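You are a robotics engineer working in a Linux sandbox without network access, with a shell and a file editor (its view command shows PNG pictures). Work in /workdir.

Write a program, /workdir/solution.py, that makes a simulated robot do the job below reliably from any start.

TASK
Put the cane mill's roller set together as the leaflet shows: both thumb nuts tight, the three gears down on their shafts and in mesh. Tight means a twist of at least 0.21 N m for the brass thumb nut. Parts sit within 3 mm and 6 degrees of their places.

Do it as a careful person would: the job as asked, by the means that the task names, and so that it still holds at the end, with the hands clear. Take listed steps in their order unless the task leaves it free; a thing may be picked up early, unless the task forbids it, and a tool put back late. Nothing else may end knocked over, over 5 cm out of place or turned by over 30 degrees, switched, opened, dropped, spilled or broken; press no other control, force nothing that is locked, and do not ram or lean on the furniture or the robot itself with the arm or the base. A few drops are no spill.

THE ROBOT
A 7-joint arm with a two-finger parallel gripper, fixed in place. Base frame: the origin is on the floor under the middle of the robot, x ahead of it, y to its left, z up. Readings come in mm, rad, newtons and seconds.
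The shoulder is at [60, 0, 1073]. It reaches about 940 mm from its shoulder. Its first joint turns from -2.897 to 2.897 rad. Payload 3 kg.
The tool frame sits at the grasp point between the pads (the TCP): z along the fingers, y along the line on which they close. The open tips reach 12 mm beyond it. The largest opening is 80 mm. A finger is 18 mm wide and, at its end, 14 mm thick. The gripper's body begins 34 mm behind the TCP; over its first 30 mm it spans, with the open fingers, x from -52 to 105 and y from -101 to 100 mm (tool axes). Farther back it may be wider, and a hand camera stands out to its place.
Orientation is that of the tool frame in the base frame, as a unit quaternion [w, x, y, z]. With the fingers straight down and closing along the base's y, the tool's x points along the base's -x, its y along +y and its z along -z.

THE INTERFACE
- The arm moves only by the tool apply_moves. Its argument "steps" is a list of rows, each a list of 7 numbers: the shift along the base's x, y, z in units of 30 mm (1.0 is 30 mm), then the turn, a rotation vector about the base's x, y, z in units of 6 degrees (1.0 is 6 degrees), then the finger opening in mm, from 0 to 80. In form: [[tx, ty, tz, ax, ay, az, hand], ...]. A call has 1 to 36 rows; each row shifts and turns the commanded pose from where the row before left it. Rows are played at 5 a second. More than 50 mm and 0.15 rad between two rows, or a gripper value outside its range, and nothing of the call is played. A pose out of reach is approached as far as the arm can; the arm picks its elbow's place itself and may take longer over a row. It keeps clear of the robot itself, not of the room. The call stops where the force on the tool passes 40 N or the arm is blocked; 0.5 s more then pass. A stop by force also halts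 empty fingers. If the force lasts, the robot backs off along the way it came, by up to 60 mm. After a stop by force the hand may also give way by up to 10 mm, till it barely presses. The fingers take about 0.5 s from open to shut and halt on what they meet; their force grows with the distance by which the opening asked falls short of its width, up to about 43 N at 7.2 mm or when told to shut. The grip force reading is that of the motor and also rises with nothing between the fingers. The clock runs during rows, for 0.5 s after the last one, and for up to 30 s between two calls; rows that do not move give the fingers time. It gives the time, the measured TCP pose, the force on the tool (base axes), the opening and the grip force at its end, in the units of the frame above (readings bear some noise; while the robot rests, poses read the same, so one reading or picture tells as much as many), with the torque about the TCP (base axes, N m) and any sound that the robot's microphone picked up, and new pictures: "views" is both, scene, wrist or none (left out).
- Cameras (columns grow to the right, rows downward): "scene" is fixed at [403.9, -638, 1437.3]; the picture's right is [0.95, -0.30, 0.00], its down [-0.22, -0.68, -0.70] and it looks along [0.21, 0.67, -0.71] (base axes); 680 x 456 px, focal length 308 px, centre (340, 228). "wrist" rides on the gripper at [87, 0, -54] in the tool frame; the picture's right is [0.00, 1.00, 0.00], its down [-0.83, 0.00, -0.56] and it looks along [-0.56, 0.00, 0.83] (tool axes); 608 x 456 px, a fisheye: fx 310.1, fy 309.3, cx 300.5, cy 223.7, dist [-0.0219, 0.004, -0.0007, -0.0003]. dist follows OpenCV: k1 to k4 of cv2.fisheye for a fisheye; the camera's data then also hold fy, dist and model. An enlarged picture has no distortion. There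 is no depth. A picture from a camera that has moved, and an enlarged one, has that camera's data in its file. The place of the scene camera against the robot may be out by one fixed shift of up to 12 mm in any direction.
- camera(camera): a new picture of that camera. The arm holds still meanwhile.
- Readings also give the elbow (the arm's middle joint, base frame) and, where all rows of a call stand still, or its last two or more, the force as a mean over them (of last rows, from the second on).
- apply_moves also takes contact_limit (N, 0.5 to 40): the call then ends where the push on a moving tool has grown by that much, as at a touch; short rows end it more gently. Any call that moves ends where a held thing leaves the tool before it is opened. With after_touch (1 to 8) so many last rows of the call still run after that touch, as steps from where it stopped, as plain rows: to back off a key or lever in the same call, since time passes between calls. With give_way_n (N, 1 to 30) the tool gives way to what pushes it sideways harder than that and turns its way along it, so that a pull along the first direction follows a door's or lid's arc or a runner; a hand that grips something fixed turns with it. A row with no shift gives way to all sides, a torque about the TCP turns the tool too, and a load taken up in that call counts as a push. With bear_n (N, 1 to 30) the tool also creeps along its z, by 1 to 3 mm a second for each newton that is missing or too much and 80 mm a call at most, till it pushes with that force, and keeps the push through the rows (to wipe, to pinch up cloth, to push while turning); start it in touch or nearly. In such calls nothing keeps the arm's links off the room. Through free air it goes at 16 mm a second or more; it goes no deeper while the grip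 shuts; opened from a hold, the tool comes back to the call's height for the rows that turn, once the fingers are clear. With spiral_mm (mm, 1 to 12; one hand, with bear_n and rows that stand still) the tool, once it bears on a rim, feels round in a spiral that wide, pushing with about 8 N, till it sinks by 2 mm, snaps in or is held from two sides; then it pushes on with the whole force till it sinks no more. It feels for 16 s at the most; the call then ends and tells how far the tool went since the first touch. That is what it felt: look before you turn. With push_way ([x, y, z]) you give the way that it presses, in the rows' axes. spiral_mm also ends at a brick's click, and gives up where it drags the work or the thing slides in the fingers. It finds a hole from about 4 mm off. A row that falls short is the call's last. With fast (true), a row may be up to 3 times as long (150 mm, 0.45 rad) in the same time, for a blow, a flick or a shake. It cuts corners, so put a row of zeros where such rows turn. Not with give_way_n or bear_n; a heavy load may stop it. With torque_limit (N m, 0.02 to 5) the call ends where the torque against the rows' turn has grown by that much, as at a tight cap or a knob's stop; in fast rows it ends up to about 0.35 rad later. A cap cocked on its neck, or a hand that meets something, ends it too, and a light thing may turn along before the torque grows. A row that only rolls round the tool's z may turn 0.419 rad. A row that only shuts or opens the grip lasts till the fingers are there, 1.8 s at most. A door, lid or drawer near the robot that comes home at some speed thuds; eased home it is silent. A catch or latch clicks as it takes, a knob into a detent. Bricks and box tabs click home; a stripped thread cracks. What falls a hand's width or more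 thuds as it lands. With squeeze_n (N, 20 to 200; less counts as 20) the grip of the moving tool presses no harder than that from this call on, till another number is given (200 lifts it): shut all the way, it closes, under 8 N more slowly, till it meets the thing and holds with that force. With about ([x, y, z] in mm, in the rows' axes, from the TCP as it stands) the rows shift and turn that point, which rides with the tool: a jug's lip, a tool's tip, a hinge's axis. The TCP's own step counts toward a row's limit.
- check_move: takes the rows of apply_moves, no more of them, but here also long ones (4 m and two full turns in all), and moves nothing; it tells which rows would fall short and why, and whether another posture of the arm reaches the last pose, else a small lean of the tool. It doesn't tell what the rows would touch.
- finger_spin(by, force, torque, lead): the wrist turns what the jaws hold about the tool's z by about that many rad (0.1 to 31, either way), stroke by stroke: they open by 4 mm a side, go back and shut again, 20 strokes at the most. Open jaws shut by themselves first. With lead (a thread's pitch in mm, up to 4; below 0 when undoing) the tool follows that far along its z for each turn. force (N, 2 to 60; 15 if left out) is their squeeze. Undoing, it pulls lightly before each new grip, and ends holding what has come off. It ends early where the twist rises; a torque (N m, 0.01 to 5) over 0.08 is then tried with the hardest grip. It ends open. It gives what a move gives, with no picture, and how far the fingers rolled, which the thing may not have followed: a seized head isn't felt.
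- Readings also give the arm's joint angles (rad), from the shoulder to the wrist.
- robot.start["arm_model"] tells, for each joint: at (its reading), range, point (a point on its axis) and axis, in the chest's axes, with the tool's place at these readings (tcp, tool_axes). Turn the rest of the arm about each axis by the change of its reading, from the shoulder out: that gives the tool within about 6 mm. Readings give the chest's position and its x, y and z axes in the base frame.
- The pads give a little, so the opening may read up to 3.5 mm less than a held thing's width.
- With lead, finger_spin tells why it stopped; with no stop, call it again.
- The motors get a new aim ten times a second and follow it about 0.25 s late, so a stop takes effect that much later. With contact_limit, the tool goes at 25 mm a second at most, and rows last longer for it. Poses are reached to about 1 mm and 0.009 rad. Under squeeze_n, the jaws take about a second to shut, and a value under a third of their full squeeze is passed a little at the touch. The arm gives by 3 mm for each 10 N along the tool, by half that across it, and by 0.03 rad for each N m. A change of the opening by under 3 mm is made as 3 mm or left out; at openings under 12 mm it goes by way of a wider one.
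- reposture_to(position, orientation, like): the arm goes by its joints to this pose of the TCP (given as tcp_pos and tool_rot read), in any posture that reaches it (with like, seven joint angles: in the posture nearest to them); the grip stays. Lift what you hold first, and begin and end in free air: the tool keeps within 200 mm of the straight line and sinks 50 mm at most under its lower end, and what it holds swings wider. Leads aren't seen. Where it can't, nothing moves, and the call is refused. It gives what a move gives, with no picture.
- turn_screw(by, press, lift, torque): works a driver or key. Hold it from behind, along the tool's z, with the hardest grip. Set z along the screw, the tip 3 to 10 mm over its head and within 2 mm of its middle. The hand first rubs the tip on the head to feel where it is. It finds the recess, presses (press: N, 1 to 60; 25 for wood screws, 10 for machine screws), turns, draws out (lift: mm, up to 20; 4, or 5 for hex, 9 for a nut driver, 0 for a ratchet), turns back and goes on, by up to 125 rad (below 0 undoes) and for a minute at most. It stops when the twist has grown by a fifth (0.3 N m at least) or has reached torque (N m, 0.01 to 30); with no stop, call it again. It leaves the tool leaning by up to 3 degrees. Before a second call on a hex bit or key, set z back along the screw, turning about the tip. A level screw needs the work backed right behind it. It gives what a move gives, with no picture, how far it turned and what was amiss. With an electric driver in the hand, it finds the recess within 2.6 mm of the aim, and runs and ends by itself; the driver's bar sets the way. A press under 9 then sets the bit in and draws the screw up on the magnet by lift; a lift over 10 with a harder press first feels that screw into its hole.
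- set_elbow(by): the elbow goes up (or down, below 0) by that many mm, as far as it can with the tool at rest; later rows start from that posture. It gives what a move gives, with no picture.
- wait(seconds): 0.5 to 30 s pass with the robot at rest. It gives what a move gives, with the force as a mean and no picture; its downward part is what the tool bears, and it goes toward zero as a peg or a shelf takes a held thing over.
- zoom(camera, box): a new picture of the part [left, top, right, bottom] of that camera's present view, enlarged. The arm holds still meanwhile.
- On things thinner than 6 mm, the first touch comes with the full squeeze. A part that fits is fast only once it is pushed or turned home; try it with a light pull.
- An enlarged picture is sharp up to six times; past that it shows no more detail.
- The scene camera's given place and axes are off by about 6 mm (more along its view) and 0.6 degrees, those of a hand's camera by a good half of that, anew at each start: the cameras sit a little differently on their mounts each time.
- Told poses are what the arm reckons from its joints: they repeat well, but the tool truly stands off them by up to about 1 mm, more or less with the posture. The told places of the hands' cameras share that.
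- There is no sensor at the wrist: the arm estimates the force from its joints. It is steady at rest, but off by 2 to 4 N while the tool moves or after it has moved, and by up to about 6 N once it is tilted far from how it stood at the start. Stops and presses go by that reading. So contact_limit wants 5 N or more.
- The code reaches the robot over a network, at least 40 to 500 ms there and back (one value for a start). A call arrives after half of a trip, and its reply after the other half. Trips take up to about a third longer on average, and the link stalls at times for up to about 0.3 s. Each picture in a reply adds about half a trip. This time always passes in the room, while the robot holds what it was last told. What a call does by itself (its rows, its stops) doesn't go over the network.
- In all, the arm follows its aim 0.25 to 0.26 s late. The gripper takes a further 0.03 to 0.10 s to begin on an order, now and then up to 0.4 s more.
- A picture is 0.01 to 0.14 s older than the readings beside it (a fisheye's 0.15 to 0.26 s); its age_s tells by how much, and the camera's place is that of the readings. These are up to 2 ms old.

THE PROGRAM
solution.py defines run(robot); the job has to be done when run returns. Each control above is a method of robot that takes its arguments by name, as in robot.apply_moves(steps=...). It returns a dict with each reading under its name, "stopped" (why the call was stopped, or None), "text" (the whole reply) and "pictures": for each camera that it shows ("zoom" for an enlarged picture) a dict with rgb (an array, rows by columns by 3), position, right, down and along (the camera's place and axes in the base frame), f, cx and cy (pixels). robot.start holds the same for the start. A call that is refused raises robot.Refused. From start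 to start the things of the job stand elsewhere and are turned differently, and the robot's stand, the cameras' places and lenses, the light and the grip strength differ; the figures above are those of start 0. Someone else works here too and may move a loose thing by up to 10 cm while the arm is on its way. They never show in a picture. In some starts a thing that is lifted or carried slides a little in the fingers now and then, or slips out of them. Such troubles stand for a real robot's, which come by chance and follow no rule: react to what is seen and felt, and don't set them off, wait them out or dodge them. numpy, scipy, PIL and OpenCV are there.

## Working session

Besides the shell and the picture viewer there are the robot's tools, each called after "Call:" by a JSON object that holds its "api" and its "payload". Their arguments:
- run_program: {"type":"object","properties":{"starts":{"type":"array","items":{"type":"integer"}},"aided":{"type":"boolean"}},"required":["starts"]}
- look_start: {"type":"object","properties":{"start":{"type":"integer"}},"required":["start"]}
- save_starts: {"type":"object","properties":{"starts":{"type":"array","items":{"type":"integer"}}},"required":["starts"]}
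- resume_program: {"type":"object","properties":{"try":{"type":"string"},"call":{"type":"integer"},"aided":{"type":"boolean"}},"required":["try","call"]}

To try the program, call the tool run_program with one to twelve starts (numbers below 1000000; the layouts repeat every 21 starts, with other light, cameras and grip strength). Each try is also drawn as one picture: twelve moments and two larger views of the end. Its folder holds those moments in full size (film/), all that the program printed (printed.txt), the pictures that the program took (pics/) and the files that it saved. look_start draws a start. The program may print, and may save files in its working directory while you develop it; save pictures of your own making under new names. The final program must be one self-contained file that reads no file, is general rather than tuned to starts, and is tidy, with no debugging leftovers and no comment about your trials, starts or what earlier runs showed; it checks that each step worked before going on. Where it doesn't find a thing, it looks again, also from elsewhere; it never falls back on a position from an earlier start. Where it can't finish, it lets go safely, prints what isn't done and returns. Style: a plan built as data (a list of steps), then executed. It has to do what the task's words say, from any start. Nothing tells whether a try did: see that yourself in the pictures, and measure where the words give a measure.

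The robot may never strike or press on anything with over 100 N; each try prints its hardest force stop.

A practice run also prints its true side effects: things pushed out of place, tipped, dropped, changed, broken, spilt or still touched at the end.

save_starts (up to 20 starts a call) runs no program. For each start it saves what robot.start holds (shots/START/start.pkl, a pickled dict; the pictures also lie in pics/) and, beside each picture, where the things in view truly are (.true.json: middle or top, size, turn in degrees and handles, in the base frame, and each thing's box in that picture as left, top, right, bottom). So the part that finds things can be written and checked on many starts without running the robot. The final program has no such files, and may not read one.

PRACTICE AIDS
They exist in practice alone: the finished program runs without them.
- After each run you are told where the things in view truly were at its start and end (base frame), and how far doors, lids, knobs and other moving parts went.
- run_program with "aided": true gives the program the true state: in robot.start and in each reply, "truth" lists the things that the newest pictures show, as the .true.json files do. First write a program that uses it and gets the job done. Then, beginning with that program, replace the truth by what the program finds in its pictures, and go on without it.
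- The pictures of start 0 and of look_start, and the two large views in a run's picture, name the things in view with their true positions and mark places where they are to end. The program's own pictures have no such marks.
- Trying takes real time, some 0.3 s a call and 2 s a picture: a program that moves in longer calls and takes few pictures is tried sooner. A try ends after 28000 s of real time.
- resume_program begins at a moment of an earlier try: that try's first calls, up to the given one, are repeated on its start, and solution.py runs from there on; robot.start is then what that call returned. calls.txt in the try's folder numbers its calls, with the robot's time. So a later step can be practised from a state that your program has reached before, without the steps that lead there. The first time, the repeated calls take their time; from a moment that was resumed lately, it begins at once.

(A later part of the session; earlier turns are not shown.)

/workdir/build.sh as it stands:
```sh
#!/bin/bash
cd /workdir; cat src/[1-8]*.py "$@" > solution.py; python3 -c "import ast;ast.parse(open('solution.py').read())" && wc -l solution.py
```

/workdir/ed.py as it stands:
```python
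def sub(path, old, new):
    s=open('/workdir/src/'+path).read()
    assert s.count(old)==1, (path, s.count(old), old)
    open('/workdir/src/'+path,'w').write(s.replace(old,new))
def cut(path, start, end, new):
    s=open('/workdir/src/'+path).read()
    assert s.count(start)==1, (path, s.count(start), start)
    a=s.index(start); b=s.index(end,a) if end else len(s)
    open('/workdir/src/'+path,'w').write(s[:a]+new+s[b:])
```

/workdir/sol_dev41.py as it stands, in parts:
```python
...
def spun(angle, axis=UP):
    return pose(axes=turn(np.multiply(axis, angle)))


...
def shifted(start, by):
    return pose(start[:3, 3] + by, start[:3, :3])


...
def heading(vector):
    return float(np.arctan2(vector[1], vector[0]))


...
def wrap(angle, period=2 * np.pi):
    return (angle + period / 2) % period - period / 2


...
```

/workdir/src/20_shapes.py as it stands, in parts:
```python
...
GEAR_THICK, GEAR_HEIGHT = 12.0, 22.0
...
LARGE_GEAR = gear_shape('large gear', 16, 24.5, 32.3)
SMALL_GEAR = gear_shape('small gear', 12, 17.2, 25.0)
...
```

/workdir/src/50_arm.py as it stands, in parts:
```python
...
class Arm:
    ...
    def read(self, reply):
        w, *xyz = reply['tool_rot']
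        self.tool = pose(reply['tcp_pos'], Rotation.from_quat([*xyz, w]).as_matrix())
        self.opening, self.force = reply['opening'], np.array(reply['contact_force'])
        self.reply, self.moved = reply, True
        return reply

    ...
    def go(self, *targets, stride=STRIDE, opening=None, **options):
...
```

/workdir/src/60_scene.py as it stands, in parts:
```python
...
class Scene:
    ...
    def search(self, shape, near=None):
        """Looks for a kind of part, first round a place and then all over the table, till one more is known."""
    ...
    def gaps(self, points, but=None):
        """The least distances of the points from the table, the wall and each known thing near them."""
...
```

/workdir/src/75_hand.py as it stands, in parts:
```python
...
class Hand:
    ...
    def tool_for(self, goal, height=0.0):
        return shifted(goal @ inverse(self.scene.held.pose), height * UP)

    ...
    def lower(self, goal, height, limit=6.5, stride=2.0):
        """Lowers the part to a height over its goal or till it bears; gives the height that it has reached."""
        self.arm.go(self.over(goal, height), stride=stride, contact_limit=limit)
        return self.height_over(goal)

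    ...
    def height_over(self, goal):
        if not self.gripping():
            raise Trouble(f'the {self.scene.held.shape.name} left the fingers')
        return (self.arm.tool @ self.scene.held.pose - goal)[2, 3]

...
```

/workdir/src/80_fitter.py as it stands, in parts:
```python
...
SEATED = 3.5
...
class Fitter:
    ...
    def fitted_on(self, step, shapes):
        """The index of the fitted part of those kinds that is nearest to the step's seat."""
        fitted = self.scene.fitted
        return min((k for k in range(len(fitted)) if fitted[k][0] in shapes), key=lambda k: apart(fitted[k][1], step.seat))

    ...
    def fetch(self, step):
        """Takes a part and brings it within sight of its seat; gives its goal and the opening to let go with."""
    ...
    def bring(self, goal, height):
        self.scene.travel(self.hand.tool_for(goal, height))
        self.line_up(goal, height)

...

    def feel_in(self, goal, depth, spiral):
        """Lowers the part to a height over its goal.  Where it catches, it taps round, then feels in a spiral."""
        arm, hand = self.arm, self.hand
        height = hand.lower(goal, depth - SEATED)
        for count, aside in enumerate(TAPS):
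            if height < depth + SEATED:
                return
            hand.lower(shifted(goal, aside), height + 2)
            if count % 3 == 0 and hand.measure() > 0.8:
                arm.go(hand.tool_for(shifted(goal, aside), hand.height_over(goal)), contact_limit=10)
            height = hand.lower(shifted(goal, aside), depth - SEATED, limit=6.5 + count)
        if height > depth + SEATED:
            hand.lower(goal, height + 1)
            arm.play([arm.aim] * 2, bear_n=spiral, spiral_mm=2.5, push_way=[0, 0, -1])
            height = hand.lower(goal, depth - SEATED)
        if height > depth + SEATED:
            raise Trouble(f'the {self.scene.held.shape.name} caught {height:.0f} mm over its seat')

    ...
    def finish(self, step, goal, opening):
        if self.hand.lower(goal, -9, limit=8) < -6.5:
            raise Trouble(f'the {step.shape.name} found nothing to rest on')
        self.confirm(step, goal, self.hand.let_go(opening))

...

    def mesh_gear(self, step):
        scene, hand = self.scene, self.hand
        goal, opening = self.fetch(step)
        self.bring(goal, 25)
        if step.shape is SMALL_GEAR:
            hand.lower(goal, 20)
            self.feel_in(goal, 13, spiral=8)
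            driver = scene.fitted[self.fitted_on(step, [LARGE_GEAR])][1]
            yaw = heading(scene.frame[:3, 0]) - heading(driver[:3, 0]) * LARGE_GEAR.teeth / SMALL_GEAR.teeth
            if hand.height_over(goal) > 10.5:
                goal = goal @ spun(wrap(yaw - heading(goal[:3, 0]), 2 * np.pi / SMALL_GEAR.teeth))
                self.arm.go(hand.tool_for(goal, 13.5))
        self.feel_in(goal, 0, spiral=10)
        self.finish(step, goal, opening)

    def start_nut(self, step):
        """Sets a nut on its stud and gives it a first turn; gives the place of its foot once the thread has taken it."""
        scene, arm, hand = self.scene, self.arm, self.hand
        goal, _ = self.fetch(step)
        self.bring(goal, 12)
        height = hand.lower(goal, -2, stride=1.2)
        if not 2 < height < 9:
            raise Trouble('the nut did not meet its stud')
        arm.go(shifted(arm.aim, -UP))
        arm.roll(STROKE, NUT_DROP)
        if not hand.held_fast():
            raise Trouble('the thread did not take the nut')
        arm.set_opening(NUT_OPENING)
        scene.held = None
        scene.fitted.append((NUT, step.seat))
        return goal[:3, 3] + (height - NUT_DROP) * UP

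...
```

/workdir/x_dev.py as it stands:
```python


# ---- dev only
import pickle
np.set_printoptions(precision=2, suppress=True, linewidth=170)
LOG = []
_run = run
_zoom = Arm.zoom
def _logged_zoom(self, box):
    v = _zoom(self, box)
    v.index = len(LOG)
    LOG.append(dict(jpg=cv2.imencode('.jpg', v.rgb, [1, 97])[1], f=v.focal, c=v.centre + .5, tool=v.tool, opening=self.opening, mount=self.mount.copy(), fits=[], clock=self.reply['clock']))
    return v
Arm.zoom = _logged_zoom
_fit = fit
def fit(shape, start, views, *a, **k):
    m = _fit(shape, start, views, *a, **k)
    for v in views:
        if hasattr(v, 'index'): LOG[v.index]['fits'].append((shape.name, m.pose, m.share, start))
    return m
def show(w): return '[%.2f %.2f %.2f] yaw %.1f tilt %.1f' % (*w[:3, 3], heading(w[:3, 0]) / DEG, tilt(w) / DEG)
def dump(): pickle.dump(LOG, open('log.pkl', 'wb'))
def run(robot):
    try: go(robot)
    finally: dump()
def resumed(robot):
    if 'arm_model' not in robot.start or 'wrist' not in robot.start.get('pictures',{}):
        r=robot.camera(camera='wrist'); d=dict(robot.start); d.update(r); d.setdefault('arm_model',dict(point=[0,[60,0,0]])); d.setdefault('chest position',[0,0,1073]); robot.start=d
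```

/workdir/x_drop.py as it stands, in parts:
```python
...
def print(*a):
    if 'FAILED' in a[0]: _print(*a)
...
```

```bash
cd /workdir && export OMP_NUM_THREADS=1 OPENBLAS_NUM_THREADS=1 && (python3 c14.py 0 4 5 > /tmp/a.txt & python3 c14.py 9 17 16 > /tmp/b.txt; wait; cat /tmp/a.txt /tmp/b.txt)
```

```text
0 sr L lean31 tw33 d718 sp14 r4.3 h24 g5 bench None | bb  >sp14 d544 r0.0 | bb  >sp14 d504 r0.0 | bb  >sp14 d576 r0.0 (47s)
4 sr  lean34 tw10 d708 sp14 r4.0 | sr L lean14 tw44 d713 sp14 r6.1 h49 g0 bench None | bp  NOGOAL bench False | tn  lean0 tw-39 d616 sp7 r3.0 | bb  >sp14 d620 r0.0 | bb  >sp14 d670 r0.0 | bb  >sp14 d632 r0.0 (43s)
5 tn  lean20 tw27 d705 sp14 r2.9 | tn  lean30 tw179 d712 sp14 r2.6 | bb  >sp14 d617 r0.0 | bb  >sp14 d664 r0.0 | bb  >sp14 d597 r0.0 (45s)
9 sr  lean20 tw18 d707 sp14 r4.0 | sr NOGRIP | tn  lean10 tw17 d700 sp14 r4.1 | bb  >sp14 d518 r0.0 | bb  >sp14 d554 r0.0 | bb  >sp14 d482 r0.0 | sg  lean10 tw70 d426 sp14 r1.5 (48s)
17 sr  lean24 tw15 d704 sp14 r4.0 | sr L lean15 tw56 d704 sp14 r5.6 h49 g0 bench None | bp  lean16 tw-21 d709 sp14 r2.0 | tn  >sp14 d715 r4.0 | bb  >sp14 d632 r0.0 | bb  >sp14 d589 r0.0 | bb  >sp14 d659 r0.0 (44s)
16 lr L lean1 tw77 d427 sp14 r5.0 | sr  lean29 tw22 d707 sp14 r4.0 | bp  lean4 tw-99 d712 sp14 r2.0 | tn  lean10 tw45 d712 sp14 r2.8 | bb  >sp14 d617 r0.0 | bb  >sp14 d567 r0.0 | bb  >sp14 d614 r0.0 (45s)
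```

```bash
cd /workdir && ./build.sh x_dev.py x_log.py
```

```text
2225 solution.py
```

Call:
{"api": "run_program", "payload": {"starts": [400,401,402,403,404,405,406,407,408,409]}}

```text
start 400: the program ran to its end; ended at 933 s after 568 calls; force stops 0; side effects: none; picture: runs/047_start400/film.png
truly, at the start (base frame, mm): cane mill frame middle [664.0, -57.0, 800.0], turned -27.0 degrees; large mill roller middle [701.0, 64.0, 767.0], turned -159.0 degrees; brass bush middle [636.0, -266.0, 751.0], turned 2.0 degrees; large gear middle [567.0, -354.0, 755.0], turned -88.0 degrees; small mill roller middle [699.0, 389.0, 803.0], turned 89.0 degrees; brass bush middle [639.0, -351.0, 751.0], turned 2.0 degrees; small gear middle [564.0, -266.0, 755.0], turned -71.0 degrees; small mill roller middle [717.0, 150.0, 803.0], turned -173.0 degrees; brass bush middle [642.0, -436.0, 751.0], turned 2.0 degrees; small gear middle [570.0, -442.0, 755.0], turned -54.0 degrees; bearing plate middle [747.0, -442.0, 770.0], turned -141.0 degrees; brass thumb nut middle [589.0, 360.0, 753.0], turned -174.0 degrees; brass thumb nut middle [696.0, 263.0, 753.0], turned -131.0 degrees
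truly, at the end (base frame, mm): cane mill frame middle [663.0, -57.0, 800.0], turned -27.0 degrees; large mill roller middle [672.0, -40.0, 822.0], turned 23.0 degrees; brass bush middle [623.0, -54.0, 856.0], turned -25.0 degrees; large gear middle [672.0, -40.0, 875.0], turned -67.0 degrees; small mill roller middle [623.0, -55.0, 822.0], turned 47.0 degrees; small gear middle [688.0, -88.0, 875.0], turned -31.0 degrees; small mill roller middle [688.0, -88.0, 822.0], turned 142.0 degrees; small gear middle [623.0, -55.0, 875.0], turned 53.0 degrees; bearing plate middle [662.0, -59.0, 863.0], turned -27.0 degrees; brass thumb nut middle [582.0, -16.0, 863.0], turned -103.0 degrees; brass thumb nut middle [743.0, -99.0, 863.0], turned -29.0 degrees
The roller set is assembled.

start 401: the program ran to its end; ended at 823 s after 501 calls; force stops 0; side effects: none; picture: runs/047_start401/film.png
truly, at the start (base frame, mm): cane mill frame middle [424.0, 518.0, 800.0], turned -128.0 degrees; large mill roller middle [266.0, 566.0, 803.0], turned -55.0 degrees; brass bush middle [642.0, 327.0, 751.0], turned -6.0 degrees; large gear middle [583.0, 131.0, 755.0], turned -45.0 degrees; small mill roller middle [197.0, 826.0, 803.0], turned -61.0 degrees; brass bush middle [618.0, 215.0, 751.0], turned 135.0 degrees; small gear middle [521.0, 194.0, 755.0], turned -28.0 degrees; small mill roller middle [257.0, 761.0, 803.0], turned 88.0 degrees; brass bush middle [694.0, 122.0, 751.0], turned 45.0 degrees; small gear middle [666.0, 56.0, 755.0], turned 113.0 degrees; bearing plate middle [792.0, 220.0, 771.0], turned -108.0 degrees; brass thumb nut middle [123.0, 647.0, 753.0], turned 69.0 degrees; brass thumb nut middle [208.0, 682.0, 753.0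], turned -19.0 degrees; roller tray middle [200.0, 659.0, 748.0], turned -49.0 degrees
truly, at the end (base frame, mm): cane mill frame middle [423.0, 518.0, 800.0], turned -129.0 degrees; large mill roller middle [438.0, 506.0, 822.0], turned -77.0 degrees; brass bush middle [433.0, 557.0, 856.0], turned -81.0 degrees; large gear middle [439.0, 507.0, 875.0], turned 13.0 degrees; small mill roller middle [432.0, 556.0, 822.0], turned -78.0 degrees; small gear middle [388.0, 500.0, 875.0], turned 73.0 degrees; small gear middle [433.0, 557.0, 875.0], turned -169.0 degrees; bearing plate middle [421.0, 521.0, 863.0], turned -129.0 degrees; brass thumb nut middle [366.0, 448.0, 863.0], turned 172.0 degrees; brass thumb nut middle [479.0, 589.0, 863.0], turned 83.0 degrees
The roller set is assembled.

start 402: the program ran to its end; ended at 1090 s after 617 calls; force stops 0; side effects: none; picture: runs/047_start402/film.png
truly, at the start (base frame, mm): cane mill frame middle [494.0, 527.0, 800.0], turned 127.0 degrees; large mill roller middle [282.0, 440.0, 767.0], turned 43.0 degrees; brass bush middle [615.0, 375.0, 751.0], turned -166.0 degrees; large gear middle [563.0, 164.0, 755.0], turned -47.0 degrees; small mill roller middle [120.0, 864.0, 766.0], turned -142.0 degrees; brass bush middle [616.0, 213.0, 751.0], turned 43.0 degrees; small gear middle [503.0, 228.0, 755.0], turned -30.0 degrees; small mill roller middle [171.0, 668.0, 803.0], turned 60.0 degrees; brass bush middle [674.0, 151.0, 751.0], turned 43.0 degrees; small gear middle [607.0, 93.0, 755.0], turned -132.0 degrees; bearing plate middle [723.0, 265.0, 771.0], turned -114.0 degrees; brass thumb nut middle [272.0, 602.0, 753.0], turned -110.0 degrees; brass thumb nut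 middle [-4.0, 720.0, 749.0], turned 170.0 degrees
truly, at the end (base frame, mm): cane mill frame middle [493.0, 526.0, 800.0], turned 126.0 degrees; large mill roller middle [478.0, 514.0, 822.0], turned -24.0 degrees; brass bush middle [528.0, 506.0, 856.0], turned -179.0 degrees; large gear middle [477.0, 514.0, 875.0], turned -24.0 degrees; small mill roller middle [528.0, 506.0, 822.0], turned -178.0 degrees; small gear middle [528.0, 506.0, 875.0], turned -92.0 degrees; small mill roller middle [486.0, 564.0, 822.0], turned 34.0 degrees; small gear middle [486.0, 564.0, 875.0], turned -154.0 degrees; bearing plate middle [496.0, 526.0, 863.0], turned 126.0 degrees; brass thumb nut middle [547.0, 454.0, 863.0], turned -49.0 degrees; brass thumb nut middle [441.0, 599.0, 863.0], turned -110.0 degrees
large gear: the arm was stopped: stopped in row 3: the held thing left the tool; the commanded pose is now the measured one
The roller set is assembled.

start 403: the program ran to its end; ended at 1117 s after 678 calls; force stops 0; side effects: none; picture: runs/047_start403/film.png
truly, at the start (base frame, mm): cane mill frame middle [769.0, 150.0, 800.0], turned 69.0 degrees; large mill roller middle [560.0, 102.0, 799.0], turned 92.0 degrees; brass bush middle [630.0, -68.0, 751.0], turned 0.0 degrees; large gear middle [558.0, -153.0, 755.0], turned -90.0 degrees; small mill roller middle [768.0, 543.0, 803.0], turned -41.0 degrees; brass bush middle [635.0, -186.0, 751.0], turned 82.0 degrees; small gear middle [558.0, -65.0, 755.0], turned -73.0 degrees; small mill roller middle [573.0, 656.0, 761.0], turned 4.0 degrees; brass bush middle [630.0, -238.0, 751.0], turned 0.0 degrees; small gear middle [558.0, -241.0, 755.0], turned -56.0 degrees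; bearing plate middle [779.0, -168.0, 770.0], turned -160.0 degrees; brass thumb nut middle [512.0, 529.0, 753.0], turned -2.0 degrees; brass thumb nut middle [717.0, 357.0, 753.0], turned -29.0 degrees; roller tray middle [649.0, 443.0, 748.0], turned -85.0 degrees
truly, at the end (base frame, mm): cane mill frame middle [768.0, 150.0, 800.0], turned 69.0 degrees; large mill roller middle [751.0, 156.0, 822.0], turned 87.0 degrees; large gear middle [751.0, 156.0, 875.0], turned -98.0 degrees; small mill roller middle [797.0, 177.0, 822.0], turned 29.0 degrees; brass bush middle [798.0, 178.0, 856.0], turned 115.0 degrees; small gear middle [771.0, 110.0, 875.0], turned -70.0 degrees; small mill roller middle [771.0, 110.0, 822.0], turned -70.0 degrees; brass bush middle [771.0, 110.0, 856.0], turned 69.0 degrees; small gear middle [797.0, 178.0, 875.0], turned -62.0 degrees; bearing plate middle [771.0, 148.0, 863.0], turned 69.0 degrees; brass thumb nut middle [801.0, 234.0, 863.0], turned 147.0 degrees; brass thumb nut middle [737.0, 65.0, 863.0], turned -109.0 degrees; gear tray middle [660.0, -153.0, 748.0], turned -90.0 degrees
first thumb nut: the arm was stopped: stopped in row 3: the held thing left the tool; the commanded pose is now the measured one
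The roller set is assembled.

start 404: the program ran to its end; ended at 986 s after 571 calls; force stops 0; side effects: none; picture: runs/047_start404/film.png
truly, at the start (base frame, mm): cane mill frame middle [764.0, 100.0, 800.0], turned 30.0 degrees; large mill roller middle [583.0, 217.0, 799.0], turned 49.0 degrees; brass bush middle [673.0, -128.0, 751.0], turned 53.0 degrees; large gear middle [594.0, -203.0, 755.0], turned -90.0 degrees; small mill roller middle [606.0, 530.0, 803.0], turned 30.0 degrees; brass bush middle [669.0, -237.0, 751.0], turned -170.0 degrees; small gear middle [595.0, -115.0, 755.0], turned -73.0 degrees; small mill roller middle [751.0, 326.0, 803.0], turned -23.0 degrees; brass bush middle [666.0, -288.0, 751.0], turned 0.0 degrees; small gear middle [594.0, -291.0, 755.0], turned -56.0 degrees; bearing plate middle [769.0, -204.0, 771.0], turned -90.0 degrees; brass thumb nut middle [815.0, 434.0, 753.0], turned 126.0 degrees; brass thumb nut middle [826.0, 333.0, 753.0], turned 88.0 degrees; gear tray middle [696.0, -204.0, 748.0], turned -90.0 degrees
truly, at the end (base frame, mm): cane mill frame middle [763.0, 100.0, 800.0], turned 29.0 degrees; large mill roller middle [754.0, 116.0, 822.0], turned 40.0 degrees; large gear middle [755.0, 116.0, 875.0], turned -50.0 degrees; small mill roller middle [803.0, 102.0, 822.0], turned -11.0 degrees; brass bush middle [739.0, 68.0, 856.0], turned -141.0 degrees; small gear middle [740.0, 68.0, 875.0], turned -51.0 degrees; small mill roller middle [740.0, 68.0, 822.0], turned -51.0 degrees; brass bush middle [803.0, 103.0, 856.0], turned 70.0 degrees; small gear middle [803.0, 103.0, 875.0], turned -13.0 degrees; bearing plate middle [764.0, 97.0, 863.0], turned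 29.0 degrees; brass thumb nut middle [685.0, 55.0, 863.0], turned 2.0 degrees; brass thumb nut middle [842.0, 142.0, 863.0], turned 124.0 degrees
second thumb nut: the thread did not take the nut
The roller set is assembled.

start 405: the program ran to its end; ended at 835 s after 510 calls; force stops 0; side effects: none; picture: runs/047_start405/film.png
truly, at the start (base frame, mm): cane mill frame middle [405.0, 544.0, 800.0], turned 147.0 degrees; large mill roller middle [89.0, 507.0, 803.0], turned 145.0 degrees; brass bush middle [654.0, 139.0, 747.0], turned -128.0 degrees; large gear middle [469.0, 186.0, 755.0], turned -45.0 degrees; small mill roller middle [135.0, 831.0, 803.0], turned 122.0 degrees; brass bush middle [520.0, 237.0, 751.0], turned 45.0 degrees; small gear middle [407.0, 248.0, 755.0], turned -28.0 degrees; small mill roller middle [92.0, 671.0, 803.0], turned -64.0 degrees; brass bush middle [570.0, 199.0, 751.0], turned -84.0 degrees; small gear middle [531.0, 124.0, 755.0], turned -11.0 degrees; bearing plate middle [593.0, 334.0, 771.0], turned -63.0 degrees; brass thumb nut middle [195.0, 683.0, 753.0], turned -1.0 degrees; brass thumb nut middle [-13.0, 619.0, 753.0], turned 138.0 degrees; gear tray middle [541.0, 258.0, 748.0], turned -45.0 degrees
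truly, at the end (base frame, mm): cane mill frame middle [405.0, 543.0, 800.0], turned 146.0 degrees; large mill roller middle [394.0, 528.0, 822.0], turned 116.0 degrees; large gear middle [394.0, 527.0, 875.0], turned 27.0 degrees; small mill roller middle [443.0, 537.0, 822.0], turned 89.0 degrees; small gear middle [384.0, 578.0, 875.0], turned 5.0 degrees; small mill roller middle [384.0, 578.0, 822.0], turned -90.0 degrees; brass bush middle [443.0, 537.0, 856.0], turned 11.0 degrees; small gear middle [443.0, 537.0, 875.0], turned 5.0 degrees; bearing plate middle [406.0, 546.0, 863.0], turned 146.0 degrees; brass thumb nut middle [330.0, 594.0, 863.0], turned 49.0 degrees; brass thumb nut middle [480.0, 494.0, 863.0], turned -82.0 degrees; gear tray middle [541.0, 258.0, 748.0], turned -45.0 degrees
The roller set is assembled.

start 406: the program ran to its end; ended at 1055 s after 659 calls; force stops 0; side effects: none; picture: runs/047_start406/film.png
truly, at the start (base frame, mm): cane mill frame middle [477.0, -478.0, 800.0], turned -171.0 degrees; large mill roller middle [388.0, -329.0, 799.0], turned -117.0 degrees; brass bush middle [240.0, -551.0, 751.0], turned -38.0 degrees; large gear middle [131.0, -573.0, 755.0], turned -128.0 degrees; small mill roller middle [759.0, -106.0, 799.0], turned 63.0 degrees; brass bush middle [187.0, -617.0, 751.0], turned -38.0 degrees; small gear middle [185.0, -504.0, 755.0], turned -111.0 degrees; small mill roller middle [607.0, -125.0, 803.0], turned -172.0 degrees; brass bush middle [135.0, -684.0, 751.0], turned -38.0 degrees; small gear middle [76.0, -642.0, 755.0], turned -94.0 degrees; bearing plate middle [298.0, -672.0, 771.0], turned 76.0 degrees; brass thumb nut middle [817.0, -169.0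, 749.0], turned -103.0 degrees; brass thumb nut middle [703.0, -53.0, 749.0], turned 3.0 degrees; gear tray middle [211.0, -636.0, 748.0], turned -128.0 degrees
truly, at the end (base frame, mm): cane mill frame middle [477.0, -477.0, 800.0], turned -171.0 degrees; large mill roller middle [479.0, -496.0, 822.0], turned -119.0 degrees; large gear middle [479.0, -496.0, 875.0], turned -111.0 degrees; small mill roller middle [439.0, -467.0, 822.0], turned 18.0 degrees; brass bush middle [439.0, -466.0, 856.0], turned 24.0 degrees; small gear middle [510.0, -455.0, 875.0], turned -106.0 degrees; small mill roller middle [510.0, -455.0, 822.0], turned 164.0 degrees; brass bush middle [510.0, -455.0, 856.0], turned 15.0 degrees; small gear middle [439.0, -467.0, 875.0], turned -72.0 degrees; bearing plate middle [477.0, -475.0, 863.0], turned -171.0 degrees; brass thumb nut middle [566.0, -462.0, 863.0], turned 5.0 degrees; brass thumb nut middle [388.0, -491.0, 863.0], turned 56.0 degrees; roller tray middle [644.0, -237.0, 748.0], turned -138.0 degrees
first small gear: the small gear caught 7 mm over its seat
first small gear: the small gear caught 7 mm over its seat
first small gear: the small gear is not down on its seat
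The roller set is assembled.

start 407: the program ran to its end; ended at 810 s after 521 calls; force stops 0; side effects: none; picture: runs/047_start407/film.png
truly, at the start (base frame, mm): cane mill frame middle [394.0, 475.0, 800.0], turned -159.0 degrees; large mill roller middle [177.0, 598.0, 803.0], turned -63.0 degrees; brass bush middle [548.0, 305.0, 751.0], turned 51.0 degrees; large gear middle [568.0, 195.0, 755.0], turned -39.0 degrees; small mill roller middle [274.0, 652.0, 803.0], turned -44.0 degrees; brass bush middle [586.0, 266.0, 751.0], turned -50.0 degrees; small gear middle [500.0, 251.0, 755.0], turned -22.0 degrees; small mill roller middle [185.0, 864.0, 803.0], turned -102.0 degrees; brass bush middle [707.0, 191.0, 751.0], turned 19.0 degrees; small gear middle [634.0, 126.0, 755.0], turned 129.0 degrees; bearing plate middle [637.0, 354.0, 771.0], turned 104.0 degrees; brass thumb nut middle [130.0, 757.0, 753.0], turned 179.0 degrees; brass thumb nut middle [55.0, 737.0, 753.0], turned -69.0 degrees; roller tray middle [191.0, 704.0, 748.0], turned -48.0 degrees
truly, at the end (base frame, mm): cane mill frame middle [394.0, 472.0, 800.0], turned -159.0 degrees; large mill roller middle [401.0, 454.0, 822.0], turned -92.0 degrees; large gear middle [401.0, 454.0, 875.0], turned -8.0 degrees; small mill roller middle [354.0, 475.0, 822.0], turned -40.0 degrees; small gear middle [354.0, 475.0, 875.0], turned 56.0 degrees; small mill roller middle [421.0, 500.0, 822.0], turned -30.0 degrees; brass bush middle [422.0, 500.0, 856.0], turned 69.0 degrees; small gear middle [422.0, 500.0, 875.0], turned 150.0 degrees; bearing plate middle [392.0, 474.0, 863.0], turned -160.0 degrees; brass thumb nut middle [309.0, 441.0, 863.0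], turned 66.0 degrees; brass thumb nut middle [478.0, 505.0, 863.0], turned -8.0 degrees
The roller set is assembled.

start 408: the program ran to its end; ended at 945 s after 604 calls; force stops 0; side effects: none; picture: runs/047_start408/film.png
truly, at the start (base frame, mm): cane mill frame middle [380.0, 515.0, 800.0], turned 57.0 degrees; large mill roller middle [154.0, 635.0, 803.0], turned 48.0 degrees; brass bush middle [467.0, 369.0, 751.0], turned 41.0 degrees; large gear middle [468.0, 257.0, 755.0], turned -49.0 degrees; small mill roller middle [327.0, 749.0, 766.0], turned -115.0 degrees; brass bush middle [523.0, 304.0, 751.0], turned 41.0 degrees; small gear middle [411.0, 324.0, 755.0], turned -32.0 degrees; small mill roller middle [203.0, 845.0, 803.0], turned 42.0 degrees; brass bush middle [592.0, 222.0, 751.0], turned -64.0 degrees; small gear middle [523.0, 165.0, 755.0], turned 162.0 degrees; bearing plate middle [637.0, 381.0, 770.0], turned 66.0 degrees; brass thumb nut middle [14.0, 812.0, 753.0], turned -178.0 degrees; brass thumb nut middle [216.0, 712.0, 753.0], turned 37.0 degrees; roller tray middle [105.0, 762.0, 748.0], turned -41.0 degrees
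truly, at the end (base frame, mm): cane mill frame middle [381.0, 513.0, 800.0], turned 57.0 degrees; large mill roller middle [365.0, 523.0, 822.0], turned 26.0 degrees; brass bush middle [376.0, 474.0, 856.0], turned -3.0 degrees; large gear middle [365.0, 524.0, 875.0], turned -66.0 degrees; small mill roller middle [375.0, 474.0, 822.0], turned 125.0 degrees; small gear middle [416.0, 535.0, 875.0], turned -15.0 degrees; small mill roller middle [415.0, 534.0, 822.0], turned -14.0 degrees; small gear middle [376.0, 474.0, 875.0], turned -141.0 degrees; bearing plate middle [384.0, 512.0, 863.0], turned 57.0 degrees; brass thumb nut middle [332.0, 438.0, 863.0], turned -82.0 degrees; brass thumb nut middle [431.0, 588.0, 863.0], turned 79.0 degrees; gear tray middle [546.0, 324.0, 748.0], turned -49.0 degrees
bush of the large roller: the bush does not show on its seat
The roller set is assembled.

start 409: the program ran to its end; ended at 797 s after 514 calls; force stops 0; side effects: none; picture: runs/047_start409/film.png
truly, at the start (base frame, mm): cane mill frame middle [355.0, 522.0, 800.0], turned 180.0 degrees; large mill roller middle [114.0, 535.0, 803.0], turned 43.0 degrees; brass bush middle [478.0, 310.0, 751.0], turned 40.0 degrees; large gear middle [478.0, 198.0, 755.0], turned -50.0 degrees; small mill roller middle [155.0, 729.0, 803.0], turned -122.0 degrees; brass bush middle [533.0, 245.0, 751.0], turned 40.0 degrees; small gear middle [421.0, 265.0, 755.0], turned -33.0 degrees; small mill roller middle [86.0, 792.0, 803.0], turned 85.0 degrees; brass bush middle [602.0, 155.0, 751.0], turned 53.0 degrees; small gear middle [536.0, 131.0, 755.0], turned -16.0 degrees; bearing plate middle [670.0, 222.0, 770.0], turned 94.0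 degrees; brass thumb nut middle [-72.0, 725.0, 749.0], turned 161.0 degrees; brass thumb nut middle [193.0, 623.0, 753.0], turned 156.0 degrees; gear tray middle [556.0, 265.0, 748.0], turned -50.0 degrees
truly, at the end (base frame, mm): cane mill frame middle [355.0, 521.0, 800.0], turned 179.0 degrees; large mill roller middle [355.0, 502.0, 822.0], turned 20.0 degrees; large gear middle [355.0, 502.0, 875.0], turned 17.0 degrees; small mill roller middle [320.0, 539.0, 822.0], turned -142.0 degrees; brass bush middle [320.0, 539.0, 856.0], turned 67.0 degrees; small gear middle [392.0, 537.0, 875.0], turned -54.0 degrees; small mill roller middle [391.0, 538.0, 822.0], turned 40.0 degrees; brass bush middle [392.0, 538.0, 856.0], turned 100.0 degrees; small gear middle [320.0, 539.0, 875.0], turned 37.0 degrees; bearing plate middle [355.0, 525.0, 863.0], turned 179.0 degrees; brass thumb nut middle [265.0, 524.0, 863.0], turned -108.0 degrees; brass thumb nut middle [445.0, 521.0, 863.0], turned -177.0 degrees; gear tray middle [556.0, 265.0, 748.0], turned -50.0 degrees
The roller set is assembled.
```

```bash
cd /workdir; grep -n "=====\|TROUBLE" runs/047_start406/log.txt | tail -12; awk '/===== large gear/,/===== first small gear/' runs/047_start406/log.txt | cut -c1-190 | grep -v "^t[0-9]* v[0-9]* play" | head -90
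```

```text
64:t196 v38 carry_out ===== first small roller done; call 127 cpu 52 rss 342 dq -53
82:t236 v46 carry_out ===== second small roller done; call 154 cpu 56 rss 342 dq -48
97:t272 v53 carry_out ===== bearing plate done; call 178 cpu 58 rss 342 dq -58
137:t412 v61 carry_out ===== first thumb nut done; call 259 cpu 61 rss 342 dq -1
178:t557 v69 carry_out ===== second thumb nut done; call 341 cpu 65 rss 342 dq -1
197:t599 v77 carry_out ===== bush of the large roller done; call 370 cpu 69 rss 342 dq 10
216:t640 v85 carry_out ===== bush of the first small roller done; call 399 cpu 73 rss 342 dq 10
243:t693 v93 carry_out ===== bush of the second small roller done; call 433 cpu 76 rss 342 dq 8
259:t737 v101 carry_out ===== large gear done; call 459 cpu 90 rss 342 dq 17
415:t963 v131 confirm TROUBLE the small gear is not down on its seat m0.80
438:t1009 v140 carry_out ===== first small gear done; call 630 cpu 148 rss 342 dq 16
459:t1052 v149 carry_out ===== second small gear done; call 658 cpu 159 rss 342 dq 14
t737 v101 carry_out ===== large gear done; call 459 cpu 90 rss 342 dq 17
t759 v102 sight small gear [77.04 -641.83 743.82] yaw -4.4 tilt 0.0 sg/0:0.80 sg/0:0.67 sg/16:0.25
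t762 v103 sight small gear [77.04 -641.94 743.85] yaw -4.4 tilt 0.0 sg/0:0.82 sg/0:0.69 sg/0:0.68
t762 v103 approach lean0 tw24 d563 lasting True op38
t768 v104 measure [-0.04  0.01 25.49] slant -0.1 moved 0.24 m0.77,0.76
t775 v105 follow_frame [477.82 -476.44 739.82] yaw -171.0 tilt 0.0 sh0.95
t775 v106 remeasure [36.60 -17.10 22.29] yaw 99.5 tilt 0.0 sh0.98
t775 v107 remeasure [0.24 19.52 123.54] yaw -132.3 tilt 0.0 sh0.96
t775 v108 measure [-0.03  0.04 29.66] slant -0.1 moved 4.17 m0.77,0.77
t782 v109 measure [-0.03  0.04 29.66] slant -0.1 moved 0.00 m0.76,0.76
t783 v109 lower to 20.0: [-0.04  0.41 19.92]
t785 v109 lower to 9.5: [-0.63  0.31 10.02]
t787 v109 lower to -3.5: [-1.29  0.63  7.42]
t788 v109 lower to 9.4: [-0.2  -0.13  8.82]
t789 v110 measure [-2.47  0.02 29.11] slant -8.2 moved 2.50 m0.56,0.72
t792 v110 lower to -3.5: [-0.31 -0.43  8.42]
t793 v110 lower to 10.4: [ 1.14  1.05 10.02]
t794 v110 lower to -3.5: [1.24 0.45 7.82]
t795 v110 lower to 9.8: [-0.11 -0.73  9.62]
t797 v110 lower to -3.5: [ 0.04 -0.35  7.72]
t798 v110 lower to 9.7: [-0.11  0.27  9.82]
t799 v111 measure [-4.89  0.02 28.36] slant -16.1 moved 2.54 m0.55,0.77
t802 v111 lower to -3.5: [-0.4   0.54  8.07]
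t803 v111 lower to 10.1: [-0.13 -0.34  9.58]
t804 v111 lower to -3.5: [-0.15 -0.31  8.07]
t805 v111 lower to 10.1: [-0.15  0.28  9.67]
t807 v111 lower to -3.5: [0.05 0.08 8.07]
t808 v111 lower to 9.1: [-0.2   0.04  8.87]
t816 v111 lower to -3.5: [-3.1   1.42  7.25]
t820 v111 recover 
t823 v112 follow_frame [477.76 -476.56 739.82] yaw -171.1 tilt 0.0 sh0.92
t823 v113 remeasure [36.33 -15.74 22.28] yaw 99.9 tilt 0.0 sh0.95
t823 v114 remeasure [0.04 20.23 123.66] yaw -132.1 tilt 0.0 sh0.96
t823 v115 measure [-7.29  0.07 27.3 ] slant -24.6 moved 2.62 m0.52,0.72
t827 v116 measure [-8.26  0.1  29.44] slant -24.6 moved 2.36 m0.81,0.80
t829 v117 measure [-8.27  0.1  29.45] slant -24.6 moved 0.01 m0.80,0.79
t830 v117 lower to 20.0: [ 0.36  0.08 19.26]
t832 v117 lower to 9.5: [-0.02 -0.06 10.36]
t834 v117 lower to -3.5: [-0.98  0.35  8.17]
t835 v117 lower to 10.2: [-0.66 -0.08  9.08]
t836 v118 measure [-10.29   0.12  28.16] slant -31.4 moved 2.40 m0.64,0.79
t838 v118 lower to -3.5: [ 0.25 -0.13  9.18]
t839 v118 lower to 11.2: [ 1.1   0.05 11.07]
t841 v118 lower to -3.5: [0.3  0.35 8.07]
t842 v118 lower to 10.1: [-0.05 -0.03  9.88]
t843 v118 lower to -3.5: [ 0.2  -0.55  8.17]
t844 v118 lower to 10.2: [-0.06  0.87  9.78]
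t845 v119 measure [-12.3    0.12  26.48] slant -39.0 moved 2.62 m0.62,0.74
t848 v119 lower to -3.5: [-0.28  0.56  8.38]
t849 v119 lower to 10.4: [-0.2  -1.04 10.18]
t851 v119 lower to -3.5: [-0.25 -0.35  8.27]
t852 v119 lower to 10.3: [1.22 0.32 9.99]
t854 v119 lower to -3.5: [0.62 0.52 8.39]
t854 v119 lower to 9.4: [-0.23 -0.33  8.49]
t865 v119 lower to -3.5: [-3.59  2.97  6.92]
t869 v119 recover 
t874 v120 measure [-14.11   0.09  24.34] slant -47.4 moved 2.81 m0.52,0.81
t877 v120 lower to -9.0: [0.03 0.29 0.2 ]
t880 v120 set_down 
t899 v121 sight small gear [398.26 -296.53 739.82] yaw -31.9 tilt 0.0 sg/0:0.80 sg/0:0.66 sg/0:0.66
t902 v122 sight small gear [398.23 -296.48 739.79] yaw -31.9 tilt 0.0 sg/0:0.80 sg/0:0.67 sg/0:0.67
t902 v122 approach lean0 tw21 d375 lasting True op38
t908 v123 measure [-0.01  0.01 25.16] slant -0.1 moved 0.06 m0.80,0.80
t914 v124 follow_frame [477.82 -476.44 739.82] yaw -171.0 tilt 0.0 sh0.87
t914 v125 remeasure [37.00 -17.20 22.14] yaw 100.0 tilt 0.0 sh1.00
t914 v126 remeasure [0.13 20.26 123.58] yaw -132.3 tilt 0.0 sh0.92
t914 v127 measure [-0.01 -0.   31.14] slant -0.1 moved 5.97 m0.79,0.79
t917 v128 measure [-0.01  0.   31.15] slant -0.1 moved 0.01 m0.76,0.75
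t919 v128 lower to 20.0: [ 0.02 -0.12 19.73]
t921 v128 lower to 9.5: [ 0.14 -0.51 10.23]
t922 v128 lower to -3.5: [-0.48  0.18  7.93]
t923 v128 lower to 9.9: [ 0.47 -0.19  9.43]
t924 v129 measure [-2.23  0.06 30.48] slant -7.8 moved 2.33 m0.58,0.77
t927 v129 lower to -3.5: [ 0.24 -0.36  9.38]
t928 v129 lower to 11.4: [ 0.74 -0.16 11.08]
t929 v129 lower to -3.5: [ 0.57 -0.31  7.78]
t930 v129 lower to 9.8: [-0.26 -0.26 10.08]
t932 v129 lower to -3.5: [-0.21 -0.19  7.57]
t933 v129 lower to 9.6: [-0.56  0.84  9.28]
t934 v130 measure [-3.88  0.15 29.32] slant -15.4 moved 2.02 m0.53,0.74
t937 v130 lower to -3.5: [-0.42  0.98  8.11]
t938 v130 lower to 10.1: [ 0.15 -0.75  9.49]
t940 v130 lower to -3.5: [-0.02 -0.6   8.3 ]
t941 v130 lower to 10.3: [ 0.85  0.55 10.19]
t942 v130 lower to -3.5: [0.48 0.7  8.1 ]
t943 v130 lower to 9.1: [ 0.15 -0.47  9.  ]
t958 v130 lower to -3.5: [ 0.46 -0.81  0.06]
t959 v130 lower to -9.0: [ 0.56 -1.11 -0.14]
t963 v131 confirm TROUBLE the small gear is not down on its seat m0.80
t967 v131 recover 
```

```bash
cd /workdir && awk '/===== second thumb nut/,/===== bush of the large/' runs/047_start408/log.txt | cut -c1-190 | head -70; cat vw.py
```

```text
t634 v88 carry_out ===== second thumb nut done; call 412 cpu 98 rss 346 dq -20
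t641 v89 sight bush [523.22 304.58 744.28] yaw -0.0 tilt 0.0 bb/0:0.91 bb/0:0.78 bb/0:0.78
t644 v90 sight bush [523.16 304.60 744.28] yaw -0.0 tilt 0.0 bb/0:0.91 bb/0:0.77 bb/1:0.77
t644 v90 approach lean0 tw17 d478 lasting True op46
t646 v90 play {'contact_limit': 10} [523.3 304.9 760.7] F[ 2.2  1.5 -1.4] op46.2 g0  
t647 v90 play {'squeeze_n': 200} [523.3 304.9 760.9] F[ 2.2  1.7 -1.4] op30.8 g24  
t651 v91 measure [ 0.31 -0.03 16.51] slant -0.1 moved 0.11 m0.79,0.83
t658 v92 follow_frame [382.32 514.28 740.28] yaw 56.8 tilt 0.0 sh0.85
t658 v93 remeasure [-0.99 19.26 22.29] yaw -120.2 tilt 0.0 sh0.98
t658 v94 measure [ 0.31 -0.05 16.5 ] slant -0.1 moved 0.02 m0.81,0.82
t662 v95 measure [ 0.31 -0.12 16.47] slant -0.1 moved 0.08 m0.82,0.81
t665 v95 play {'contact_limit': 6.5} [365.7 524.2 883.1] F[ 2.9  0.3 -0.2] op30.8 g24  
t665 v95 lower to 12.5: [-0.   -0.14 12.14]
t667 v95 play {'contact_limit': 6.5} [365.8 524.6 879.9] F[ 2.2 -0.1 -0.5] op30.8 g23  TOUCH
t667 v95 lower to 4.0: [0.12 0.24 8.94]
t671 v95 play {'contact_limit': 13} [365.6 524.5 878.1] F[ 1.5  0.8 -1.6] op30.8 g23  
t671 v95 stir 2.2
t672 v95 play {'contact_limit': 6.5} [365.5 524.6 875.5] F[ 1.8  1.2 -0.8] op30.8 g23  
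t672 v95 lower to 4.0: [-0.2   0.26  4.54]
t673 v95 play {'contact_limit': 6.5} [365.2 525.4 867.1] F[ 1.8  1.8 -0.3] op30.8 g23  
t673 v95 lower to -4.5: [-0.43 -0.17 -3.86]
t681 v95 play {'contact_limit': 10} [368.  524.9 875.3] F[ 0.5  1.4 -0.1] op19.9 g0  TOUCH
t683 v96 confirm TROUBLE the bush does not show on its seat m0.30
t688 v96 play {'contact_limit': 20} [367.2 525.6 974.3] F[ 1.6 -0.1 -3.1] op19.9 g0  
t688 v96 recover 
t694 v96 play {'contact_limit': 10} [365.6 524.9 875.2] F[1.4 2.2 1.2] op19.9 g0  TOUCH
t697 v97 confirm [ 0.15 -0.06 -0.9 ] tilt 0.0 m0.83
t697 v97 carry_out ===== bush of the large roller done; call 452 cpu 102 rss 346 dq -11
"vw.py rundir cols idx... : logged views with their last fits"
from dev import *
V=loadlog(sys.argv[1]); idx=[]
for a in sys.argv[3:]:
    idx+=list(range(int(a.split(':')[0]),int(a.split(':')[1] or len(V)))) if ':' in a else [int(a)]
ims=[];lab=[]
for i in idx:
    v=V[i]; F={}
    for n,w,s,_ in v.l['fits']:
        if n in SHAPES: F[(n,tuple((w[:2,3]/25).round()))]=(SHAPES[n],w,s)
    ims.append(overlay(v,[f[:2] for f in F.values()][-6:])); lab.append('%d t%d '%(i,v.l['clock'])+' '.join('%.2f'%f[2] for f in list(F.values())[-6:]))
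c=int(sys.argv[2]); mont(ims,'/workdir/v/m.png',c,min(608,1400//c),lab)
```

```bash
cd /workdir && cat > c54.py <<'E'
import re,glob
import numpy as np
rows=[]
for f in sorted(glob.glob('runs/04[137]_start*/log.txt')+glob.glob('runs/039_start*/log.txt')):
    L=open(f).read().split('\n'); 
    try: a=[i for i,l in enumerate(L) if '===== large gear done' in l][0]
    except: continue
    rem=[]
    for i in range(a,len(L)):
        m=re.search(r'remeasure \[.*?\] yaw (\S+)',L[i])
        if m: rem.append(float(m[1]))
        if 'lower to 20.0' in L[i]:
            ph=(-rem[-1]*16/12-rem[-2]+15)%30-15
            hs=[]
            for l in L[i+1:]:
                m=re.search(r'lower to (\S+): \[(.*?)\]',l)
                if m:
                    hs.append((float(m[1]),float(m[2].split()[2])))
                    if m[1]=='-9.0': break
                if 'recover' in l: break
            first=[h for t,h in hs if t==9.5]; rest=[h for t,h in hs if t==-3.5]
            rows.append((abs(ph),f[5:17],ph,first,rest))
for r in sorted(rows): print(r[1],'%.1f'%r[2],' '.join('%.1f'%x for x in r[3]),'|',' '.join('%.1f'%x for x in r[4]))
E
python3 c54.py | awk '{printf "%s%s", $0, (NR%2?"\t\t":"\n")}' | sed 's/_start/_/g'
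```

```text
047_407 -0.0 9.4 | 0.8		043_356 0.1 8.9 | 1.0
043_336 0.3 9.6 | 0.3		043_339 0.5 8.6 | 1.0
043_350 -0.6 9.0 | 0.5		047_401 0.7 9.8 | 0.8
039_114 0.9 8.7 | 0.6		043_349 -1.3 8.8 | 0.8
041_318 1.6 8.7 | 1.1		043_353 1.7 9.3 | 0.1
043_336 2.0 9.1 | 0.4		043_337 2.2 9.9 | 1.0
047_403 2.2 8.9 | 0.8		039_117 2.4 10.2 | 0.6
039_120 -2.4 8.9 | 1.2		039_106 -2.8 9.9 | 0.3
041_310 3.1 9.9 | 0.6		041_312 -3.3 9.4 | 0.4
047_406 3.4 9.2 | 0.4		039_118 -3.4 8.7 | 0.4
039_106 -3.4 8.9 | 0.6		039_114 -3.7 9.0 | 0.4
043_353 -4.5 9.1 | 0.4		047_404 -4.6 8.7 | 0.6
039_116 4.7 10.9 | 1.0		039_112 5.1 9.1 | 0.9
043_339 -5.3 8.9 | 0.8		041_313 5.3 8.8 | 0.8
041_316 -5.9 9.3 | 0.3		041_319 -6.2 8.4 | 1.1
047_406 6.8 8.9 | 0.5		047_409 -6.8 9.6 | 0.8
041_318 7.1 8.3 | 0.8		039_117 -7.4 9.5 | 0.8
041_319 7.4 8.9 | 0.9		047_404 7.5 9.0 | 0.7
041_313 -7.5 10.4 | 10.2 0.7		043_340 7.6 10.8 | 0.9
047_400 7.7 10.9 | 0.7		047_405 8.3 10.6 | 1.2
041_316 -8.5 9.5 | 0.4		047_407 -8.8 10.4 | 9.2 10.9 10.8 10.8 10.8 10.7 10.4 0.8
041_314 -8.9 9.4 | 1.3		047_408 -9.1 9.3 | 0.5
047_405 9.1 10.7 | 0.8		043_350 9.4 11.0 | 0.6
041_310 9.9 9.3 | 0.9		047_402 -9.9 11.4 | 1.0
039_116 -10.3 11.2 | 0.7		039_109 -10.4 11.4 | 0.8
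039_107 10.7 11.0 | 0.1		043_356 -10.9 11.0 | 0.5
043_337 11.4 11.3 | 0.7		039_20/ -11.6 11.2 | 0.7
047_400 11.6 10.7 | 1.1		041_317 -12.0 11.6 | 1.4
047_401 12.1 10.8 | 0.6		047_409 -12.3 10.7 | 1.1
039_20/ 12.5 11.0 | 0.7		041_314 12.5 10.7 | 0.9
039_107 12.8 10.7 | 0.4		039_118 12.8 11.3 | 0.4
047_408 12.9 11.0 | 0.8		043_349 13.0 11.0 | 0.8
039_120 13.0 10.8 | 1.0		047_406 -13.1 10.0 | 7.4 8.4 7.8 7.7 8.1 8.1 8.1 7.2
041_317 13.5 10.3 | 9.2 9.6 11.2 11.2 10.6 9.9 9.9 0.8		047_406 -13.6 10.2 | 7.9 9.4 7.8 7.6 8.1 8.3 8.1 0.1
041_312 -13.7 11.0 | 0.3		047_406 -13.8 10.4 | 8.2 9.2 8.1 8.2 8.4 8.3 8.4 6.9
047_402 -13.9 11.4 | 1.5		043_340 14.4 11.2 | 1.0
047_403 14.6 10.3 | 8.9 10.6 10.9 10.6 10.9 10.8 10.7 0.5		039_109 15.0 10.3 | 9.9 11.5 11.9 11.5 11.6 11.6 11.7 1.1
039_112 15.0 11.1 | 0.9		
```

```bash
cd /workdir && export OMP_NUM_THREADS=1 OPENBLAS_NUM_THREADS=1 && python3 - <<'E'
from ed import *
sub('80_fitter.py',"""    def feel_in(self, goal, depth, spiral):
        \"\"\"Lowers the part to a height over its goal.  Where it catches, it taps round, then feels in a spiral.\"\"\"
        arm, hand = self.arm, self.hand
        height = hand.lower(goal, depth - SEATED)
""","""    def feel_in(self, goal, depth, spiral, beyond=SEATED):
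        \"\"\"Lowers the part to a height over its goal.  Where it catches, it taps round, then feels in a spiral.\"\"\"
        arm, hand = self.arm, self.hand
        height = hand.lower(goal, depth - beyond)
""")
sub('80_fitter.py',"height = hand.lower(shifted(goal, aside), depth - SEATED, limit=6.5 + count)","height = hand.lower(shifted(goal, aside), depth - beyond, limit=6.5 + count)")
sub('80_fitter.py',"""            height = hand.lower(goal, depth - SEATED)
        if height > depth + SEATED:
            raise""","""            height = hand.lower(goal, depth - beyond)
        if height > depth + SEATED:
            raise""")
cut('80_fitter.py',"    def mesh_gear(self, step):","    def start_nut",'''    def mesh_gear(self, step):
        """A small gear is first set on its square, then turned with its roller till its teeth face the gaps."""
        scene, hand = self.scene, self.hand
        goal, opening = self.fetch(step)
        self.bring(goal, 25)
        if step.shape is SMALL_GEAR:
            hand.lower(goal, 20)
            self.feel_in(goal, GEAR_THICK + 1, spiral=8, beyond=0)
            driver = scene.fitted[self.fitted_on(step, [LARGE_GEAR])][1]
            yaw = heading(scene.frame[:3, 0]) - heading(driver[:3, 0]) * LARGE_GEAR.teeth / SMALL_GEAR.teeth
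            if hand.height_over(goal) > GEAR_THICK / 2:
                goal = goal @ spun(wrap(yaw - heading(goal[:3, 0]), 2 * np.pi / SMALL_GEAR.teeth))
                self.arm.go(hand.tool_for(goal, GEAR_THICK + 1.5))
        self.feel_in(goal, 0, spiral=10)
        self.finish(step, goal, opening)

''')
E
python3 vw.py runs/047_start408 3 95 96 97
```

```text
(no output)
```

View /workdir/v/m.png

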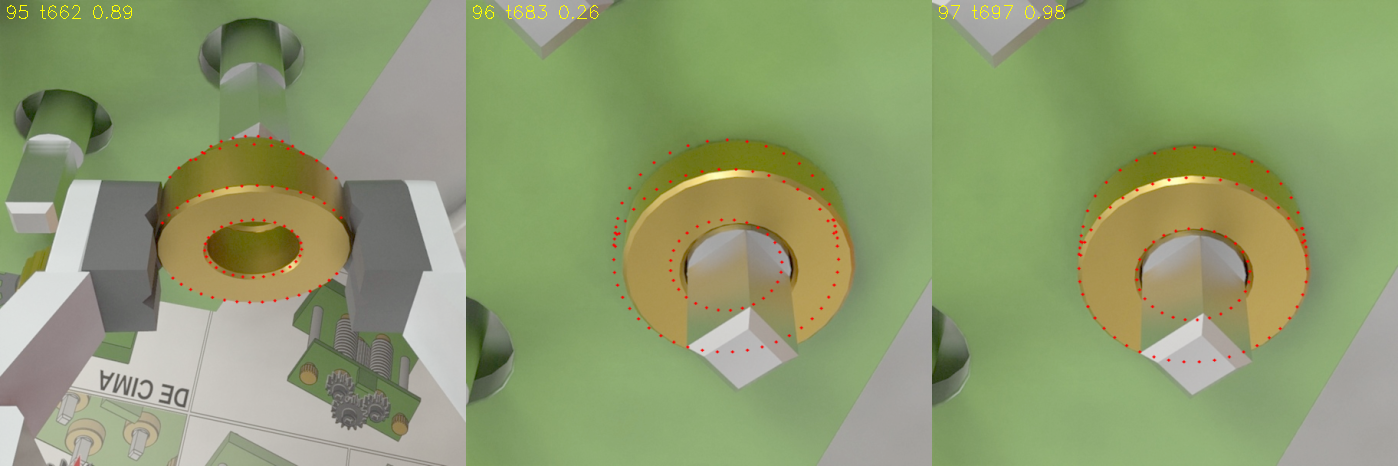

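```bash
cd /workdir && export OMP_NUM_THREADS=1 OPENBLAS_NUM_THREADS=1 && cat c31.py | head -30; python3 c31.py 045 | awk '{print substr($0,1,170)}' | grep -n " 8[5-9][0-9]\.\?[]0-9]*\]" | head -20
```

```text
import glob,re,sys,ast
import numpy as np
for d in sorted(glob.glob('runs/%s_start*'%sys.argv[1])):
    L=open(d+'/log.txt').read().split('\n')
    for i,l in enumerate(L):
        if ' DROP ' in l:
            m=re.match(r't(\d+) DROP (.*?) \[(.*?)\].*over (\S+) in frame \[(.*)\]',l)
            p=np.array(m[3].split(),float); fr=np.array(m[5].split(),float)
            T=ast.literal_eval(L[i+1].strip()[6:])
            T=[t for t in T if m[2].split()[0] in t[0] or m[2] in('bush','thumb nut')]
            t=min(T,key=lambda t:np.linalg.norm(np.array(t[1][:2])-p[:2])+(500 if t[1][2] in(822,856,875) or (t[1][2]==863 and t[2]==0) else 0)) if T else None
            res=next(x for x in L[i:]+['FAILED end'] if '=====' in x or x.startswith('FAILED'))
            n=sum('recover' in x for x in L[i:L.index(res,i)]) if res in L[i:] else -1
            print(d[-3:],'t'+m[1],m[2],'h%.0f'%float(m[4]),'fr',fr[:2].round().astype(int),'->',t and ('d%.0f z%.0f tilt%d'%(np.linalg.norm(np.array(t[1][:2])-p[:2]),t[1][2],t[2])),'FAIL' if res.startswith('FAILED') else 'ok%d'%n)
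```

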